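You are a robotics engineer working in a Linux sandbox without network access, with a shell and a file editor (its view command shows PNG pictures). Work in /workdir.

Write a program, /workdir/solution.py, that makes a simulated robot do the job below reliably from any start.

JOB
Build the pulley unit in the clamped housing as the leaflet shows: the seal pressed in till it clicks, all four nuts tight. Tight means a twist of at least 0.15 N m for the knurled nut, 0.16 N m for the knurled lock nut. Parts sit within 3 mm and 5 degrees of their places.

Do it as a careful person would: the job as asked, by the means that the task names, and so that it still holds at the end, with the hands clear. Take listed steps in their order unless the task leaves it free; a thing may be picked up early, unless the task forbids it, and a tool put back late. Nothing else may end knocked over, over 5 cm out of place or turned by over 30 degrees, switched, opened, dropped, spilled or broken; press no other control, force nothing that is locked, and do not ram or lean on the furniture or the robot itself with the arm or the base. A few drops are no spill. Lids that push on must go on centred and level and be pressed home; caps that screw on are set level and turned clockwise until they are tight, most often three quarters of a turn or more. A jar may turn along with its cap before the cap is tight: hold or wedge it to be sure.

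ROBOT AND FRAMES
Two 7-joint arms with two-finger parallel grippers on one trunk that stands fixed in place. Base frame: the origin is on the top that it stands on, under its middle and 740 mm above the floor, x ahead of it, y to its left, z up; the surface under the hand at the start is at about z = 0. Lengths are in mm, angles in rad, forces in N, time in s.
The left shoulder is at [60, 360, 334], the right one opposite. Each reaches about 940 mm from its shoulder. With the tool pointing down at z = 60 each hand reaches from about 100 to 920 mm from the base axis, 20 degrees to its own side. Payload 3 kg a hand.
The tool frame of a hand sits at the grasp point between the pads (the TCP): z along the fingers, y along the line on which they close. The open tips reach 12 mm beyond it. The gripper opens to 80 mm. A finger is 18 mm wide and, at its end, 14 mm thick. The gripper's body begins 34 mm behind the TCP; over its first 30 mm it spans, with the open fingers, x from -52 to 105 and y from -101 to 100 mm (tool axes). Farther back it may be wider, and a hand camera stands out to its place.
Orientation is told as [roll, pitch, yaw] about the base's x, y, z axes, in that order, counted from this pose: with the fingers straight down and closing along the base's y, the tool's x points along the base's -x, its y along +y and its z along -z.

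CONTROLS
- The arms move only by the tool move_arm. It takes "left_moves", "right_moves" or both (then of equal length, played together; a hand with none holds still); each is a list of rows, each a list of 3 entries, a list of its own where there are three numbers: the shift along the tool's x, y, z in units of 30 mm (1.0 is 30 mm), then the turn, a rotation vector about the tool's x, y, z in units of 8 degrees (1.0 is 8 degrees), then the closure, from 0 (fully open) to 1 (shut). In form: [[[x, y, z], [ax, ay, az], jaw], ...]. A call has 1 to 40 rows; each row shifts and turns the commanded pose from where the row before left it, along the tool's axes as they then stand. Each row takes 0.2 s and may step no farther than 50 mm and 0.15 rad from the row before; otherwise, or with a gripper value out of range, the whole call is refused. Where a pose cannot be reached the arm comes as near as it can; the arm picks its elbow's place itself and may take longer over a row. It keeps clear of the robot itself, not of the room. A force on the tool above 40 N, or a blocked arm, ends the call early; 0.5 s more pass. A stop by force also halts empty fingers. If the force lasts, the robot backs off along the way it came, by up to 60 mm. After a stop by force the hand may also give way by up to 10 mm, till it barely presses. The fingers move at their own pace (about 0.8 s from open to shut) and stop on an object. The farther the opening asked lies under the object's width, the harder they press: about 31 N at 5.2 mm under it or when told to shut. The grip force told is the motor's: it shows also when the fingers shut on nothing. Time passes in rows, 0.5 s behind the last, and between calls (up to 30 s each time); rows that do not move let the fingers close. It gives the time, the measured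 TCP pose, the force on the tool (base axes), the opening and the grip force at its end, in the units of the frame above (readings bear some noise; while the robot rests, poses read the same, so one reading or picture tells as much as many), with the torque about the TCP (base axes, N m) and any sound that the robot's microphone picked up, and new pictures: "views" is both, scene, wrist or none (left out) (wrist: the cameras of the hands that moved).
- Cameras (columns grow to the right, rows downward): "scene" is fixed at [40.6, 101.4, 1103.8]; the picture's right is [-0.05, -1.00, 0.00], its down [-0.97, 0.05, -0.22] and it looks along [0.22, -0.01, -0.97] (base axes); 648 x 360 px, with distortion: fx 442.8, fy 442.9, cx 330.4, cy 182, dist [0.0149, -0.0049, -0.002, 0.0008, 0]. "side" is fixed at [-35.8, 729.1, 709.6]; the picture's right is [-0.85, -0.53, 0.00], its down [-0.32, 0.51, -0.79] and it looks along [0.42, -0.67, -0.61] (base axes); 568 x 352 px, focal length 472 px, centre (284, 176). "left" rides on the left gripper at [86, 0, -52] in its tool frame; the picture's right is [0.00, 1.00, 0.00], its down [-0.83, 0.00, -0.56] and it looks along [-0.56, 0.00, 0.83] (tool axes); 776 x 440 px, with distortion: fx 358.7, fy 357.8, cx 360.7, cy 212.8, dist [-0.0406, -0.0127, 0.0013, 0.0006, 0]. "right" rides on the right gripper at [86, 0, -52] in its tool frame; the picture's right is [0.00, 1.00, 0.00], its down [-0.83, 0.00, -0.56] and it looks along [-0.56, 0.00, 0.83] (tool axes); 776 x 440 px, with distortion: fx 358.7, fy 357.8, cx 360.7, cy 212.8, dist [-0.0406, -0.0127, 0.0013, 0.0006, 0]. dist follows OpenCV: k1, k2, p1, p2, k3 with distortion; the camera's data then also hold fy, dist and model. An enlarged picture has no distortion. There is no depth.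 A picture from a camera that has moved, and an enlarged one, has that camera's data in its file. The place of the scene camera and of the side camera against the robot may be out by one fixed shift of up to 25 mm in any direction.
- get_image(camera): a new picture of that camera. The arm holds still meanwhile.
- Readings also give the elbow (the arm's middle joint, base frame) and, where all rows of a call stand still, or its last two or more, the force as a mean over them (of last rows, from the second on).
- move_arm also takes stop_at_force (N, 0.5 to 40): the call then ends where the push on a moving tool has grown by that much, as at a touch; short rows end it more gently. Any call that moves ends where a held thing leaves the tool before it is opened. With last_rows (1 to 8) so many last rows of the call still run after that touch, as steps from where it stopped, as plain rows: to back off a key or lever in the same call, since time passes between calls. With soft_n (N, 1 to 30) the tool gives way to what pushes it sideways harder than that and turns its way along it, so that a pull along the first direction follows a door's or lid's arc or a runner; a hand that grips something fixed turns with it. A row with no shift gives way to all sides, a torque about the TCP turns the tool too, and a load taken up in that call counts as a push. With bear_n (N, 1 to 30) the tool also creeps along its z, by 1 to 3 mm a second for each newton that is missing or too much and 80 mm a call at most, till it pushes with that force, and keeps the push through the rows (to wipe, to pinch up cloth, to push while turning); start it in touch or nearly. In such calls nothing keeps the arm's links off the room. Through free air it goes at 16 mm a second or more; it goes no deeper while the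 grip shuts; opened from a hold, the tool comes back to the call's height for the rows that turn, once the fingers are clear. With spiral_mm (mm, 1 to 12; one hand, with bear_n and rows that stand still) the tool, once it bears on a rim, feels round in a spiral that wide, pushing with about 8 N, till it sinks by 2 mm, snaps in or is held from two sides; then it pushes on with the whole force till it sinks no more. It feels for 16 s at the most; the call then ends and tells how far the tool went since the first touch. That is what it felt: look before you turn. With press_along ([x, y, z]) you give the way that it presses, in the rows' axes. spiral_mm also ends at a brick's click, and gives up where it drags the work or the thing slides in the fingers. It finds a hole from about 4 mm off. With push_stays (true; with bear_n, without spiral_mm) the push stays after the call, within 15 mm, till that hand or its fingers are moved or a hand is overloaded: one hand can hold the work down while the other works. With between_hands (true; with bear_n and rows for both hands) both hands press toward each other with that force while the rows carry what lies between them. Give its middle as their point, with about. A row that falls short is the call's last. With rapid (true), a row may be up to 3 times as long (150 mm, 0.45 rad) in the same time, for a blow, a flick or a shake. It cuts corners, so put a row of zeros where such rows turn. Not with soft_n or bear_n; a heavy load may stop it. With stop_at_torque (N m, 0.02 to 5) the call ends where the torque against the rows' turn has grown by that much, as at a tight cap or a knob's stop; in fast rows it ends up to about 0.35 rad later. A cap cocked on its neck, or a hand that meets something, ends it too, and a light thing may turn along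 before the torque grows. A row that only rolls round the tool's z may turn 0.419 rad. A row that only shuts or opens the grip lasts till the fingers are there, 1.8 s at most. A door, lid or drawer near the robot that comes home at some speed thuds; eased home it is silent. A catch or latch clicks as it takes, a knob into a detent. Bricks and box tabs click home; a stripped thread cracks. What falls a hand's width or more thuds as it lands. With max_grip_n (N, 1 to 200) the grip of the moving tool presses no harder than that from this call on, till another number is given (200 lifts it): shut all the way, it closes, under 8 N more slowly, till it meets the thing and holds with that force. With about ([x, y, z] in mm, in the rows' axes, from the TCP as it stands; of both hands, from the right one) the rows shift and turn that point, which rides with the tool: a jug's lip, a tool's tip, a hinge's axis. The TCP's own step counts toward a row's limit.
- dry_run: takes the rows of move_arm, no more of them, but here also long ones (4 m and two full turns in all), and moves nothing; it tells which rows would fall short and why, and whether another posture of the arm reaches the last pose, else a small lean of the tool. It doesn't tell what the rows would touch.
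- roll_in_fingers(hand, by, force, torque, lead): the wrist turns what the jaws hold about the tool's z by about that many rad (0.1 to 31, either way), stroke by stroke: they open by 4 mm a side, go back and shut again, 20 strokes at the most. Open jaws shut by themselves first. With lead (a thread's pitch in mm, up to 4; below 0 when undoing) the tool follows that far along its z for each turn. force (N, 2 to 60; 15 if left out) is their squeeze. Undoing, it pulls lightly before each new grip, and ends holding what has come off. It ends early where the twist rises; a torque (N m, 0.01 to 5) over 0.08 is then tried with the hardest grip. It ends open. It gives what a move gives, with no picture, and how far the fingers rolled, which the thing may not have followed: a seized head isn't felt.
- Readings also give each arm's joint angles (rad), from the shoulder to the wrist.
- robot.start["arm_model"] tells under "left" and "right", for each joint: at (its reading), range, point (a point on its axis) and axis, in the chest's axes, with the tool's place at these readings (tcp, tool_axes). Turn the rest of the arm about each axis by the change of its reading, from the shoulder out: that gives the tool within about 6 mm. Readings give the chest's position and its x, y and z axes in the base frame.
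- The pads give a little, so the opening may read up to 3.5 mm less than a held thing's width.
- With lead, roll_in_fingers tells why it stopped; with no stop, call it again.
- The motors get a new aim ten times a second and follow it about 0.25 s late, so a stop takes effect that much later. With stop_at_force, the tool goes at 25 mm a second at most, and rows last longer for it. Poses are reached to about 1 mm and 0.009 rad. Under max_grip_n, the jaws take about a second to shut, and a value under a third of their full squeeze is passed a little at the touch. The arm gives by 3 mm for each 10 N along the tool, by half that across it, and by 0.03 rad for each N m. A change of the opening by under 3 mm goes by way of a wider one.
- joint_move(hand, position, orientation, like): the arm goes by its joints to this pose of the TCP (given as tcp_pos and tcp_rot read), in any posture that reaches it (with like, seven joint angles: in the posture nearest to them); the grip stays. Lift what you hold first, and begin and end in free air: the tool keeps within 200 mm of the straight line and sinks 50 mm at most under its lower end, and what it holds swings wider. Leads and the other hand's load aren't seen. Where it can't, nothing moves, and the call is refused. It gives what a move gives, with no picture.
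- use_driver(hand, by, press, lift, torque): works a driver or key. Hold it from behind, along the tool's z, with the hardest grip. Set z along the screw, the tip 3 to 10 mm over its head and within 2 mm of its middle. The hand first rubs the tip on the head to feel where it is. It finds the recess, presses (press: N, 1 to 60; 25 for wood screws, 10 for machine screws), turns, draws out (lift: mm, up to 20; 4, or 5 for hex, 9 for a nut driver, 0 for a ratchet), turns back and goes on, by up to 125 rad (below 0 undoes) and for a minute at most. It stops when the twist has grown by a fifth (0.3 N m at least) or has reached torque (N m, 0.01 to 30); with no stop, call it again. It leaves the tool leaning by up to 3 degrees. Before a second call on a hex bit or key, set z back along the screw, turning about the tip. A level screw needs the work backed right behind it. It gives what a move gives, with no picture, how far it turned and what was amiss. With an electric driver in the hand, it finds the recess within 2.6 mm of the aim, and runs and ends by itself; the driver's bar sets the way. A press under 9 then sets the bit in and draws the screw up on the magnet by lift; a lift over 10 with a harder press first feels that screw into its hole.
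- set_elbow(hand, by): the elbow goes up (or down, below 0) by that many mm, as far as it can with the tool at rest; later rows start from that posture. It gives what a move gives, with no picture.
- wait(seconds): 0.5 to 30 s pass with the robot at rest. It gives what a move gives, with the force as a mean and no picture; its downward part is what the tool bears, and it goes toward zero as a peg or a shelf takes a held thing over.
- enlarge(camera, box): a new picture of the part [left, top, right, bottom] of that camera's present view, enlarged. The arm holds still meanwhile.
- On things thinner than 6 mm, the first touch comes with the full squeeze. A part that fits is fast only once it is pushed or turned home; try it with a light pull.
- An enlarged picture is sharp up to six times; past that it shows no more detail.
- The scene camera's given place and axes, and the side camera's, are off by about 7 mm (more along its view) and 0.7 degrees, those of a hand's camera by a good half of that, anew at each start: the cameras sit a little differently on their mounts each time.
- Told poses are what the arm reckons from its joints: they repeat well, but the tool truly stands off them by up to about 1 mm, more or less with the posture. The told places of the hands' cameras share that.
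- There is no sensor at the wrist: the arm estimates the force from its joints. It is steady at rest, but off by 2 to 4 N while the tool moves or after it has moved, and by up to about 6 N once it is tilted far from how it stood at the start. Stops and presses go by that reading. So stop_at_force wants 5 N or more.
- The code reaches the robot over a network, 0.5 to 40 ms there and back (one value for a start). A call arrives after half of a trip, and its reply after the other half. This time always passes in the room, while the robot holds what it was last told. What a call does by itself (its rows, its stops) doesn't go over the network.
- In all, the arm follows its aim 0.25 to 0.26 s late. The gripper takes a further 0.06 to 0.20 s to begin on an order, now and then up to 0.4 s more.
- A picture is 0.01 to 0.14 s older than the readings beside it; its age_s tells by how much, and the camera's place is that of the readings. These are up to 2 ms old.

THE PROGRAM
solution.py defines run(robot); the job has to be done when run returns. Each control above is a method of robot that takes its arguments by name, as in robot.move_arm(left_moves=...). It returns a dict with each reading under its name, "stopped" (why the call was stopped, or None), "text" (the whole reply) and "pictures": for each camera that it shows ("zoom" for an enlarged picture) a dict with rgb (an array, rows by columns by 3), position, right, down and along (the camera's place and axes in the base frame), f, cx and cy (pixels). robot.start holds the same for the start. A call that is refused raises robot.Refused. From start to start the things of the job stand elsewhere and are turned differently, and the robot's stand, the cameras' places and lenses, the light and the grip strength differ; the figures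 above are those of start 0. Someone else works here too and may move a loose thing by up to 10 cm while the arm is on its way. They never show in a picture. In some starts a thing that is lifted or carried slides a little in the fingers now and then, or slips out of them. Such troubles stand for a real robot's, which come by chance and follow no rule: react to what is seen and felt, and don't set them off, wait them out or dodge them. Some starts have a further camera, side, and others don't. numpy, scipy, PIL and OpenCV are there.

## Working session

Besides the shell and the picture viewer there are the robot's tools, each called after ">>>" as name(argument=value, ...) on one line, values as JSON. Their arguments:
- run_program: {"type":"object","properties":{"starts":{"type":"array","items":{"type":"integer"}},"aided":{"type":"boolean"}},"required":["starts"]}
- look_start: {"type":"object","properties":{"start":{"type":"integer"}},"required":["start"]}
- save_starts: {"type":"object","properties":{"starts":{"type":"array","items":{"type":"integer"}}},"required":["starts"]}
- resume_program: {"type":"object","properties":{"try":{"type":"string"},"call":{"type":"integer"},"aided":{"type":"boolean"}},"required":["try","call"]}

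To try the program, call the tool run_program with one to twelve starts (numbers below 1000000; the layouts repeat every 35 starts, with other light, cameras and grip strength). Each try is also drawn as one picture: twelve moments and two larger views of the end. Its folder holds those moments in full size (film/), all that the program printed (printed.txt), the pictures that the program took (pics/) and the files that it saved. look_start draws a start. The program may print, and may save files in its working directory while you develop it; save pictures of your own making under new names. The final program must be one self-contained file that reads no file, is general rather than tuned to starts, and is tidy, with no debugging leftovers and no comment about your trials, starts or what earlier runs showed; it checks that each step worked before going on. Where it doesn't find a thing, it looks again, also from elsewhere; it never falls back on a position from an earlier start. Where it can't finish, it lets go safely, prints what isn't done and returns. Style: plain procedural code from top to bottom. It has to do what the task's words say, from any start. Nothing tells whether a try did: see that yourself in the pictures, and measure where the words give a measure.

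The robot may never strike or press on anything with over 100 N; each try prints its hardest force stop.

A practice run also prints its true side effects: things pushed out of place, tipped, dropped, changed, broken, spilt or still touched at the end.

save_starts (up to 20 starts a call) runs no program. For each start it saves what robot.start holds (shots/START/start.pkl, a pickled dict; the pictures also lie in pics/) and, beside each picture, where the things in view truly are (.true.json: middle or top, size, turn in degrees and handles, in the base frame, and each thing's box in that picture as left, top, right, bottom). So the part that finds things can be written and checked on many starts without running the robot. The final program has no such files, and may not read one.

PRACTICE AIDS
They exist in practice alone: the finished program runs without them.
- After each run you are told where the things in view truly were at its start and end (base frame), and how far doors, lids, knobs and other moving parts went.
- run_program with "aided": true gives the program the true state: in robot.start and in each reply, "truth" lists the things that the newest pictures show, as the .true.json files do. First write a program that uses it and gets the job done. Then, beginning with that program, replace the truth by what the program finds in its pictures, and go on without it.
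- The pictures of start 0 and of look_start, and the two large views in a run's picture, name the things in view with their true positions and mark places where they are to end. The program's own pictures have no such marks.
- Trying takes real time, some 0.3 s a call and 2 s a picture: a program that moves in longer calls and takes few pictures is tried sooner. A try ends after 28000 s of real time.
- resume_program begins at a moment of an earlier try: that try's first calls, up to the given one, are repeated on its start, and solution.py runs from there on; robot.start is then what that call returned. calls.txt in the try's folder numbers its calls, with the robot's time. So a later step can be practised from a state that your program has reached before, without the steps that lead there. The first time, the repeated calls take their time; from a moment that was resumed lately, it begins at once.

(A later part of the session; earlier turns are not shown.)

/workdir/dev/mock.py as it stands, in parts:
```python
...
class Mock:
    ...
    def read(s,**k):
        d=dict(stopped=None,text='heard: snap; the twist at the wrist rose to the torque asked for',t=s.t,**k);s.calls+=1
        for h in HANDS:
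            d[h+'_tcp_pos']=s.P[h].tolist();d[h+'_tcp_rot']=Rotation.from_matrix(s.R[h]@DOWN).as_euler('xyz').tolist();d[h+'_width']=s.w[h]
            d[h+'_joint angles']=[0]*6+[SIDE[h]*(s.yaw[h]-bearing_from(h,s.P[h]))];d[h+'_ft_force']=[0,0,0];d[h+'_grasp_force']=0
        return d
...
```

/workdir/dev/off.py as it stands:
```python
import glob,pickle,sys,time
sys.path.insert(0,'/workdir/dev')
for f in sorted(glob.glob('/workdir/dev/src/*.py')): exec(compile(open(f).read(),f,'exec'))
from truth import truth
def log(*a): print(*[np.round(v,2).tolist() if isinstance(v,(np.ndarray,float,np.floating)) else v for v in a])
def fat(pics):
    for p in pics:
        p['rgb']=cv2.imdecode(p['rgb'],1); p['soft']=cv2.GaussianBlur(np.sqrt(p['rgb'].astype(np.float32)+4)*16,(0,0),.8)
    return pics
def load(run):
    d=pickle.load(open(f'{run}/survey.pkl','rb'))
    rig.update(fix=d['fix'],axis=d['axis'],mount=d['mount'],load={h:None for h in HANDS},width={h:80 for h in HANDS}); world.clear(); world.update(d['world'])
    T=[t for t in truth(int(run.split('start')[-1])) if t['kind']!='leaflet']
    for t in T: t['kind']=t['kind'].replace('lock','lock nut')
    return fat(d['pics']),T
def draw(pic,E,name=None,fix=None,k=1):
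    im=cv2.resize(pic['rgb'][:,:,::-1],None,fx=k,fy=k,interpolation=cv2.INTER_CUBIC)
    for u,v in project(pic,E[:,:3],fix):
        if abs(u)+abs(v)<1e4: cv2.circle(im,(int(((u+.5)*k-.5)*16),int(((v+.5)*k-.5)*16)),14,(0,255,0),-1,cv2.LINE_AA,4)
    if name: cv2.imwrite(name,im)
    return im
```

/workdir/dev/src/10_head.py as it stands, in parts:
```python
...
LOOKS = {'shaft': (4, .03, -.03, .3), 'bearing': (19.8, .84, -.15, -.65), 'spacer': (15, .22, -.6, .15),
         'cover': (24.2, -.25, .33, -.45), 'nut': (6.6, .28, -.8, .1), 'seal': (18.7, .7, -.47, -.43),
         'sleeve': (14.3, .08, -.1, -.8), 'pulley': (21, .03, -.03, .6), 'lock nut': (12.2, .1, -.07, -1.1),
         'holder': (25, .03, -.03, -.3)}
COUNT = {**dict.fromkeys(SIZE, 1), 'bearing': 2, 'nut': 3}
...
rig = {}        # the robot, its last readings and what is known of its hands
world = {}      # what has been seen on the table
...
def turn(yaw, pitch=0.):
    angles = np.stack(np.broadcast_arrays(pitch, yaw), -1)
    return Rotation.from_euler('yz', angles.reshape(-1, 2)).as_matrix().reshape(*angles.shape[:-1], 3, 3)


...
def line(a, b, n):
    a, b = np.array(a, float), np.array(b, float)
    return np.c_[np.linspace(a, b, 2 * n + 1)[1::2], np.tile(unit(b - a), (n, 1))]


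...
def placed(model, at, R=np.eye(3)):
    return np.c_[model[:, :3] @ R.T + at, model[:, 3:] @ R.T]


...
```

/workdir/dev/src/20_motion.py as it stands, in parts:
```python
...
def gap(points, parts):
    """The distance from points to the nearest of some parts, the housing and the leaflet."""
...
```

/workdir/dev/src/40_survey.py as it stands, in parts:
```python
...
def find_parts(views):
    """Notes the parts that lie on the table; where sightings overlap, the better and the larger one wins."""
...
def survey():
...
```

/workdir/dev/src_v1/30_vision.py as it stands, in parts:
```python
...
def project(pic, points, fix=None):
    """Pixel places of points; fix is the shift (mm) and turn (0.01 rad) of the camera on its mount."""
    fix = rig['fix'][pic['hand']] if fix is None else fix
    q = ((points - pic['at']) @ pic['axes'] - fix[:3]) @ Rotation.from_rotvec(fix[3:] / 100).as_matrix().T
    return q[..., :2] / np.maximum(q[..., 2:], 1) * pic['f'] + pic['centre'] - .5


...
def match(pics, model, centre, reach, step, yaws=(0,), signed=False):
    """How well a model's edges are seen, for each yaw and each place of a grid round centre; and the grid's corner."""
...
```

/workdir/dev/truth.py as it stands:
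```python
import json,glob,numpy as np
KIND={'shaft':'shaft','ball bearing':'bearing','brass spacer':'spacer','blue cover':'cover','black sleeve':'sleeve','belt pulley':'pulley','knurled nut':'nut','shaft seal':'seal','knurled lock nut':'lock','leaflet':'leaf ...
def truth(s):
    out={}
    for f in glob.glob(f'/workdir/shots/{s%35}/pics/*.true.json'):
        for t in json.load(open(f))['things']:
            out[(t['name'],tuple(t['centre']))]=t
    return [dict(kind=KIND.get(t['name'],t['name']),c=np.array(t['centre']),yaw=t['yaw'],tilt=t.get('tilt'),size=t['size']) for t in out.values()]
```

```bash
cd /workdir; cat > tmp/l2.py <<'EOF'
exec(open('/workdir/dev/off.py').read())
def outline(z,*sections):
    return np.vstack([line([a, b, z], [c, d, z], n) for s,e,r,ends in sections
       for a,b,c,d,n in [(s,r,e,r,int((e-s)/6)+2),(s,-r,e,-r,int((e-s)/6)+2)]+[(x,-.7*r,x,.7*r,NC) for x in ends]])
def lying(views,LY,yaws,step=2.):
    top=None
    for view in views:
        sc,corner=match(view,LY,np.array([360.,-50,0]),(330,640),step,yaws)
        sc=np.array([cv2.dilate(s,np.ones((2,2))) for s in sc])
        top=(sc,sc*0) if top is None else (np.maximum(top[0],sc),np.maximum(top[1],np.minimum(top[0],sc)))
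    S=(top[0]+top[1])/2;B=S.max(0);A=S.argmax(0)
    c=[(B[i,j],corner+np.array([i-.5,j-.5,0])*step,np.degrees(yaws[A[i,j]])) for i,j in np.argwhere(B==cv2.dilate(B,np.ones((21,21))))]
    return [x for x in sorted(c,key=lambda x:-x[0])[:200] if gap(x[1],[])>8]
for f in ['runs/025_start12/survey.pkl','runs/025_start12/lying.pkl']:
    d=pickle.load(open(f,'rb'));rig.update(fix=d['fix'],axis=d['axis'],mount=d['mount']);world.clear();world.update(d['world'])
    pics=fat(d['pics']);views=[pics[i:i+4] for i in range(0,len(pics),4)]
    print(f,[(t['name'],t['centre'],t['yaw'],t.get('tilt')) for t in d.get('truth',[]) if t['name'] in('shaft','black sleeve')])
    for NC in(4,10):
      for name,LY,yaws in (('shaft',outline(14,(-62,-49,16,(-73,-62,-49)),(-49,50,12.5,(50,)),(52,73,6.7,(73,))),np.radians(range(0,360,4))),('sleeve',outline(15.5,(-18,18,15.5,(-18,18))),np.radians(range(0,180,6)))):
        t0=time.time();c=lying(views,LY,yaws);print(name,NC,round(time.time()-t0))
        for x in c[:4]: log('   ',*x,round(float(gap(x[1],world['parts']))))
    # crops
    ims=[]
    for t in ([[413,287,14]] if 'survey' in f else [[228,150,20],[426,-282,15]]):
        P=np.array(t,float);o=[]
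        for p in pics:
            uv=project(p,P[None])[0]
            if 30<uv[0]<746 and 30<uv[1]<410: o.append((np.linalg.norm((p['at']-P)[:2]),cv2.getRectSubPix(p['rgb'][:,:,::-1].copy(),(240,240),tuple(map(float,uv)))))
        o=[x[1] for x in sorted(o,key=lambda x:x[0])[:4]];o+=[o[0]*0]*(4-len(o));ims.append(np.hstack(o))
    cv2.imwrite('tmp/ly_%s.png'%f.split('/')[-1][:3],np.vstack(ims))
cv2.imwrite('tmp/ly.png',np.vstack([cv2.imread('tmp/ly_sur.png'),cv2.imread('tmp/ly_lyi.png')]))
EOF
python tmp/l2.py
```

```text
runs/025_start12/survey.pkl []
shaft 4 8
    0.6700000166893005 [419.0, 281.0, 0.0] 60.0 81
    0.6100000143051147 [309.0, -587.0, 0.0] 0.0 390
    0.5699999928474426 [277.0, -587.0, 0.0] 4.0 388
    0.5699999928474426 [277.0, -585.0, 0.0] 4.0 386
sleeve 4 2
    0.7599999904632568 [409.0, 87.0, 0.0] 90.0 24
    0.7599999904632568 [411.0, 87.0, 0.0] 90.0 26
    0.7599999904632568 [225.0, -383.0, 0.0] 90.0 290
    0.7400000095367432 [57.0, -277.0, 0.0] 24.0 278
shaft 10 7
    0.5099999904632568 [417.0, 281.0, 0.0] 56.0 83
    0.5099999904632568 [419.0, 281.0, 0.0] 56.0 81
    0.47999998927116394 [307.0, -587.0, 0.0] 0.0 390
    0.47999998927116394 [309.0, -587.0, 0.0] 0.0 390
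sleeve 10 2
    0.75 [409.0, 87.0, 0.0] 90.0 24
    0.75 [411.0, 87.0, 0.0] 90.0 26
    0.6800000071525574 [227.0, -383.0, 0.0] 90.0 288
    0.6800000071525574 [229.0, -383.0, 0.0] 90.0 286
runs/025_start12/lying.pkl [('shaft', [228.0, 150.0, 20.0], 39.0, 86), ('black sleeve', [426.0, -282.0, 16.0], 125.0, 90)]
shaft 4 7
    0.6800000071525574 [231.0, 145.0, 0.0] 44.0 30
    0.6800000071525574 [233.0, 145.0, 0.0] 44.0 29
    0.5699999928474426 [225.0, 5.0, 0.0] 268.0 20
    0.5400000214576721 [223.0, 49.0, 0.0] 268.0 22
sleeve 4 2
    0.8500000238418579 [421.0, -287.0, 0.0] 36.0 50
    0.8500000238418579 [423.0, -287.0, 0.0] 36.0 49
    0.7599999904632568 [409.0, 87.0, 0.0] 90.0 -9
    0.7599999904632568 [411.0, 87.0, 0.0] 90.0 -9
shaft 10 7
    0.6299999952316284 [231.0, 145.0, 0.0] 44.0 30
    0.6299999952316284 [233.0, 145.0, 0.0] 44.0 29
    0.44999998807907104 [373.0, -163.0, 0.0] 276.0 -5
    0.44999998807907104 [373.0, -161.0, 0.0] 276.0 -4
sleeve 10 1
    0.8600000143051147 [421.0, -287.0, 0.0] 30.0 50
    0.75 [409.0, 87.0, 0.0] 90.0 -9
    0.75 [411.0, 87.0, 0.0] 90.0 -9
    0.699999988079071 [469.0, 391.0, 0.0] 6.0 -15
```

View /workdir/tmp/ly.png

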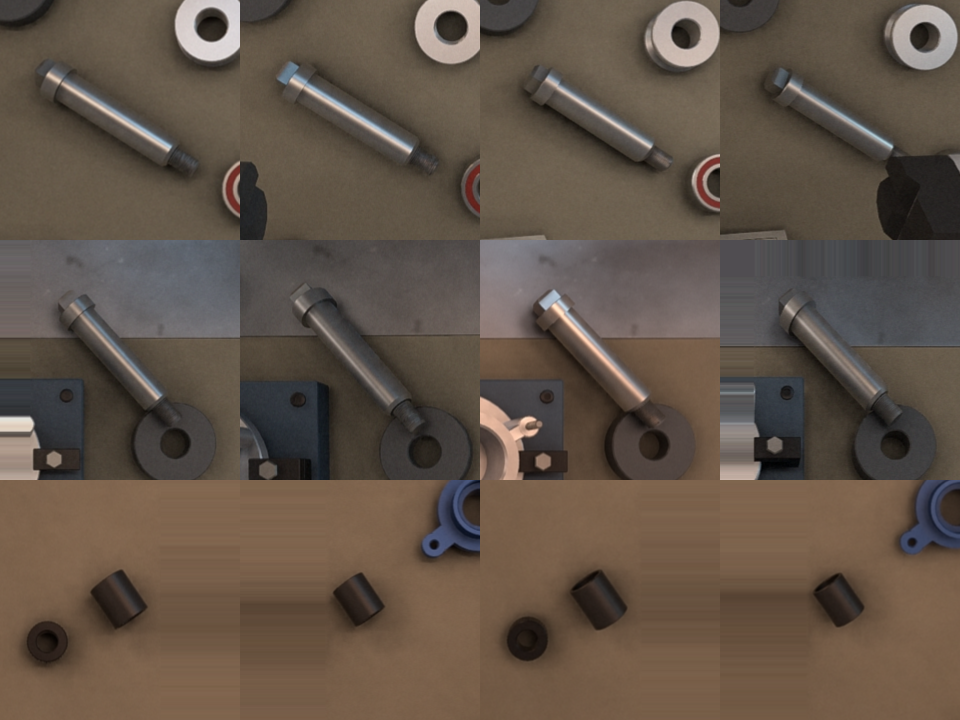

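```bash
cd /workdir; cat > tmp/l2.py <<'EOF'
exec(open('/workdir/dev/off.py').read())
def on_side(sections,fr,NC):
    z=sections[0][2] if len(sections)==1 else 14
    return np.vstack([line([a, r*f, z], [b, r*f, z], int((b-a)/10)+2) for a,b,r in sections for f in fr]
       +[line([x,-.7*r,z],[x,.7*r,z],NC) for a,b,r in sections for x in (a,b)])
def colour(pics,kind,P):
    radius,*expected=LOOKS[kind];likeness=[0]
    for pic in pics:
        u,v=project(pic,P).round().astype(int).T
        if min(u.min(), v.min()) >= 0 and u.max() < pic['rgb'].shape[1] and v.max() < pic['rgb'].shape[0]:
            r, g, b = np.median(pic['rgb'][v, u], 0) + 1.
            likeness.append(np.exp(-.5 * (((np.log([r / g, b / g, g / 100]) - expected) / [.25, .3, 1]) ** 2).sum()))
    return max(likeness)
def lying(views,LY,yaws,kind,step=2.):
    top=None
    for view in views:
        sc,corner=match(view,LY,np.array([360.,-50,0]),(330,640),step,yaws)
        sc=np.array([cv2.dilate(s,np.ones((2,2))) for s in sc])
        top=(sc,sc*0) if top is None else (np.maximum(top[0],sc),np.maximum(top[1],np.minimum(top[0],sc)))
    S=(top[0]+top[1])/2;B=S.max(0);A=S.argmax(0)
    c=[(float(B[i,j]),corner+np.array([i-.5,j-.5,0])*step,yaws[A[i,j]]) for i,j in np.argwhere(B==cv2.dilate(B,np.ones((21,21))))]
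    c=[x for x in sorted(c,key=lambda x:-x[0])[:300] if gap(x[1],world['parts'])>8 ]
    out=[]
    for s,at,y in c:
        if any(np.linalg.norm(at-o[2])<10 for o in out): continue
        out.append((s*colour(sum(views,[]),kind,placed(LY*[.6,.6,1,1,1,1],at,turn(y))[:,:3]),s,at,np.degrees(y)))
    return sorted(out,key=lambda x:-x[0])
for f in ['runs/025_start12/survey.pkl','runs/025_start12/lying.pkl','runs/024_start71/survey.pkl','runs/024_start90/survey.pkl']:
    d=pickle.load(open(f,'rb'));rig.update(fix=d['fix'],axis=d['axis'],mount=d['mount']);world.clear();world.update(d['world'])
    pics=fat(d['pics']);views=[pics[i:i+4] for i in range(0,len(pics),4)]
    L=log;log=lambda *a:0;world['left']=dict(COUNT);find_parts(views);log=L
    print(f,[(p['kind'],p['at'][:2].round().tolist(),round(float(p['merit']),2)) for p in world['parts'] if p['kind'] in('shaft','sleeve')])
    for name,sec,yaws in (('shaft',((-62,-49,16),(-49,50,12.5),(50,73,7)),np.radians(range(0,360,4))),('sleeve',((-18,18,15.5),),np.radians(range(0,180,6)))):
      for fr,NC in(((-1,-.5,0,.5,1),4),((-.8,-.4,.4,.8),5),((-1,1),5)):
        t0=time.time();c=lying(views,on_side(sec,fr,NC),yaws,name)
        log(name,fr,NC,'|',*[v for x in c[:3] for v in (x[0],x[1],x[2][:2],x[3],'|')])
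EOF
python tmp/l2.py
```

```text
runs/025_start12/survey.pkl [('sleeve', [457.0, -222.0], 0.97), ('shaft', [485.0, -49.0], 0.35)]
shaft (-1, -0.5, 0, 0.5, 1) 4 | 0.51 0.61 [419.0, 283.0] 56.0 | 0.37 0.38 [29.0, 261.0] 168.0 | 0.32 0.33 [617.0, 259.0] 192.0 |
shaft (-0.8, -0.4, 0.4, 0.8) 5 | 0.47 0.57 [419.0, 281.0] 56.0 | 0.32 0.32 [29.0, 275.0] 176.0 | 0.31 0.32 [205.0, 127.0] 88.0 |
shaft (-1, 1) 5 | 0.43 0.51 [419.0, 283.0] 244.0 | 0.36 0.37 [29.0, 275.0] 168.0 | 0.36 0.36 [31.0, -281.0] 188.0 |
sleeve (-1, -0.5, 0, 0.5, 1) 4 | 0.57 0.61 [401.0, 249.0] 60.0 | 0.57 0.6 [491.0, -585.0] 90.0 | 0.57 0.67 [431.0, 311.0] 60.0 |
sleeve (-0.8, -0.4, 0.4, 0.8) 5 | 0.55 0.58 [497.0, -585.0] 90.0 | 0.53 0.56 [449.0, 345.0] 60.0 | 0.52 0.57 [433.0, 307.0] 60.0 |
sleeve (-1, 1) 5 | 0.66 0.69 [449.0, 345.0] 60.0 | 0.64 0.65 [227.0, -587.0] 0.0 | 0.56 0.6 [383.0, 233.0] 90.0 |
runs/025_start12/lying.pkl [('sleeve', [239.0, -366.0], 0.57), ('shaft', [488.0, 2.0], 0.34)]
shaft (-1, -0.5, 0, 0.5, 1) 4 | 0.42 0.62 [235.0, 141.0] 44.0 | 0.37 0.37 [47.0, 255.0] 156.0 | 0.35 0.36 [619.0, -191.0] 168.0 |
shaft (-0.8, -0.4, 0.4, 0.8) 5 | 0.48 0.61 [233.0, 141.0] 48.0 | 0.31 0.32 [35.0, 275.0] 180.0 | 0.31 0.33 [199.0, 231.0] 272.0 |
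shaft (-1, 1) 5 | 0.52 0.62 [231.0, 145.0] 44.0 | 0.4 0.43 [195.0, 31.0] 272.0 | 0.38 0.38 [29.0, 279.0] 168.0 |
sleeve (-1, -0.5, 0, 0.5, 1) 4 | 0.77 0.82 [427.0, -283.0] 30.0 | 0.59 0.61 [211.0, 119.0] 42.0 | 0.57 0.59 [485.0, -581.0] 90.0 |
sleeve (-0.8, -0.4, 0.4, 0.8) 5 | 0.72 0.78 [423.0, -281.0] 36.0 | 0.56 0.57 [253.0, 165.0] 42.0 | 0.55 0.58 [491.0, -581.0] 90.0 |
sleeve (-1, 1) 5 | 0.86 0.89 [421.0, -287.0] 30.0 | 0.54 0.59 [99.0, 275.0] 0.0 | 0.51 0.54 [481.0, -579.0] 0.0 |
runs/024_start71/survey.pkl [('sleeve', [466.0, -262.0], 0.93), ('shaft', [172.0, -114.0], 0.53)]
shaft (-1, -0.5, 0, 0.5, 1) 4 | 0.43 0.53 [393.0, -107.0] 92.0 | 0.37 0.38 [33.0, 277.0] 352.0 | 0.36 0.37 [575.0, 471.0] 180.0 |
shaft (-0.8, -0.4, 0.4, 0.8) 5 | 0.35 0.43 [393.0, -103.0] 96.0 | 0.32 0.33 [197.0, -123.0] 272.0 | 0.31 0.32 [29.0, 275.0] 348.0 |
shaft (-1, 1) 5 | 0.39 0.4 [33.0, -281.0] 188.0 | 0.39 0.39 [197.0, 517.0] 272.0 | 0.39 0.41 [157.0, -81.0] 116.0 |
sleeve (-1, -0.5, 0, 0.5, 1) 4 | 0.47 0.47 [471.0, 471.0] 0.0 | 0.46 0.51 [297.0, 161.0] 12.0 | 0.45 0.47 [435.0, 471.0] 0.0 |
sleeve (-0.8, -0.4, 0.4, 0.8) 5 | 0.44 0.49 [299.0, 161.0] 12.0 | 0.43 0.44 [573.0, 477.0] 0.0 | 0.42 0.43 [473.0, 475.0] 0.0 |
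sleeve (-1, 1) 5 | 0.54 0.54 [233.0, 481.0] 0.0 | 0.51 0.52 [343.0, 481.0] 90.0 | 0.51 0.52 [507.0, 481.0] 90.0 |
runs/024_start90/survey.pkl [('sleeve', [349.0, -366.0], 0.93), ('shaft', [427.0, -90.0], 0.6)]
shaft (-1, -0.5, 0, 0.5, 1) 4 | 0.45 0.52 [395.0, -17.0] 92.0 | 0.4 0.4 [29.0, 275.0] 176.0 | 0.39 0.4 [587.0, -261.0] 160.0 |
shaft (-0.8, -0.4, 0.4, 0.8) 5 | 0.34 0.34 [29.0, 279.0] 168.0 | 0.33 0.34 [127.0, 275.0] 268.0 | 0.33 0.33 [671.0, 219.0] 268.0 |
shaft (-1, 1) 5 | 0.43 0.43 [29.0, 279.0] 168.0 | 0.42 0.47 [229.0, -77.0] 88.0 | 0.41 0.41 [33.0, -281.0] 188.0 |
sleeve (-1, -0.5, 0, 0.5, 1) 4 | 0.54 0.57 [501.0, -631.0] 90.0 | 0.54 0.6 [233.0, -47.0] 78.0 | 0.51 0.53 [271.0, -129.0] 6.0 |
sleeve (-0.8, -0.4, 0.4, 0.8) 5 | 0.53 0.56 [505.0, -631.0] 90.0 | 0.48 0.53 [223.0, 275.0] 30.0 | 0.47 0.49 [415.0, 105.0] 0.0 |
sleeve (-1, 1) 5 | 0.49 0.53 [503.0, -625.0] 6.0 | 0.48 0.52 [583.0, 585.0] 174.0 | 0.48 0.54 [229.0, 587.0] 0.0 |
```

```bash
cd /workdir; grep -B2 -hE "left the tool|^lost" runs/02[0-4]_*/log.txt | grep -E "left the tool" | sed -E 's/, /,/g; s/F\[[^]]*\]//; s/the commanded.*//' | cut -c1-170; for f in $(grep -lE "left the tool|^lost" runs/02[0-4]_*/log.txt); do echo $f $(grep -E "^lost" $f); done
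```

```text
    #363 995 move r [124.3,128.4,211.2,1.44,-0.01]  w0.0/18.4 stopped in row 7 (right hand): the held thing left the tool; 
    #139 242 move r [235.5,-177.6,211.0,0.92,0.6]  w0.0/25.4 stopped in row 8 (right hand): the held thing left the tool; 
    #206 334 move l [469.6,379.3,330.2,-1.57,0.0]  w80.1/0.1 stopped in row 1 (right hand): the held thing left the tool; 
    #123 215 move l [317.4,85.6,38.7,-0.83,0.0]  w0.0/20.0 stopped in row 4 (left hand): the held thing left the tool; 
    #461 1194 move r [359.5,45.9,178.7,0.74,0.0]  w0.0/29.8 heard: thud stopped in row 7 (right hand): the held thing left the tool; 
    #294 542 move l [470.0,423.3,330.2,-1.57,0.0]  w80.1/0.2 stopped in row 1 (right hand): the held thing left the tool; 
    #492 1197 move r [530.9,-249.2,210.2,0.31,-0.0]  w0.0/26.9 heard: thud stopped in row 11 (right hand): the held thing left the tool; 
    #155 271 move r [366.3,-25.3,190.2,0.73,-0.0]  w0.0/17.0 heard: thud stopped in row 13 (right hand): the held thing left the tool; 
runs/024_start104/log.txt lost or askew pulley
runs/024_start81/log.txt lost or askew cover lost or askew nut
runs/024_start88/log.txt lost or askew bearing
runs/024_start89/log.txt lost or askew cover lost or askew nut lost or askew lock nut
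runs/024_start90/log.txt lost or askew nut
```

```bash
cd /workdir; for f in $(grep -l "stopped in row 1 (right hand): the held" runs/02[0-4]_*/log.txt); do echo $f; grep -v " pic$" $f | grep -B5 -A4 "stopped in row 1 (right hand): the held" | sed -E 's/, /,/g; s/the commanded.*//' | cut -c1-170; done; grep -v " pic$" runs/024_start90/log.txt | grep -A22 "#155 271" | grep -E "part nut|#155|lost" | cut -c1-120;  grep "part nut" runs/024_start90/log.txt | head -3
```

```text
runs/024_start81/log.txt
    #202 329 move r [423.5,-388.7,37.0,-0.08,0.0] F[-1.2,1.2,-2.0] w35.7/0.1
    #203 330 move r [423.4,-389.4,15.4,-0.08,-0.0] F[-0.5,1.4,-0.6] w35.7/0.1
    #204 332 move r [423.4,-389.4,15.3,-0.08,-0.0] F[-0.5,1.4,-1.0] w18.9/39.2
    #205 333 move r [423.2,-388.6,36.6,-0.08,0.0] F[0.5,0.1,-3.4] w0.0/30.2
lost or askew nut
    #206 334 move l [469.6,379.3,330.2,-1.57,0.0] F[0.7,0.9,-2.1] w80.1/0.1 stopped in row 1 (right hand): the held thing left the tool; 
    #207 337 move r [530.7,-380.6,399.7,-0.0,0.5] F[-1.2,1.6,-2.4] w80.1/0.1
    #208 340 move l [542.8,170.2,399.8,0.0,0.6] F[-2.0,0.2,-1.7] w80.1/0.0
    #213 342 move l [358.4,170.3,400.6,0.0,0.6] F[-0.4,-0.8,-1.2] w80.1/0.0
    #218 345 move l [358.3,420.2,399.9,0.0,0.6] F[-0.7,0.6,-1.3] w80.1/0.1
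runs/024_start89/log.txt
    #290 536 move r [407.3,-75.4,37.5,3.09,0.0] F[0.3,-0.2,-0.6] w36.3/0.1
    #291 538 move r [407.0,-75.9,15.2,3.09,0.0] F[1.2,-0.2,0.3] w36.3/0.1
    #292 540 move r [407.0,-75.9,15.1,3.09,0.0] F[1.7,-0.2,-0.1] w18.9/36.9
    #293 541 move r [406.9,-76.1,37.4,3.09,-0.0] F[-0.6,0.7,-1.2] w0.0/26.9
lost or askew nut
    #294 542 move l [470.0,423.3,330.2,-1.57,0.0] F[0.9,-0.5,-0.1] w80.1/0.2 stopped in row 1 (right hand): the held thing left the tool; 
    #295 549 move r [530.3,-380.7,398.9,0.0,0.5] F[-0.3,2.4,-0.2] w79.5/0.1
    #296 552 move l [529.3,129.9,400.4,-0.0,0.6] F[0.2,0.0,0.3] w80.1/0.0
    #301 555 move l [345.5,129.4,398.6,0.0,0.6] F[0.3,-1.3,1.1] w80.1/0.1
    #306 557 move l [345.4,380.1,401.3,0.0,0.6] F[0.0,-2.3,-0.4] w80.1/0.0
    #155 271 move r [366.3, -25.3, 190.2, 0.73, -0.0] F[-0.3, 1.5, -1.1] w0.0/17.0 heard: thud stopped in row 13 (right 
lost or askew nut
part nut [332.25, -182.75, 0.0] 0 0.98
part nut [408.75, -97.25, 0.0] 0 0.98
part nut [530.25, -353.75, 0.0] 0 0.95
part nut [332.25, -182.75, 0.0] 0 0.98
part nut [447.75, -314.75, 0.0] 0 0.98
part nut [528.75, -353.75, 0.0] 0 0.94
```

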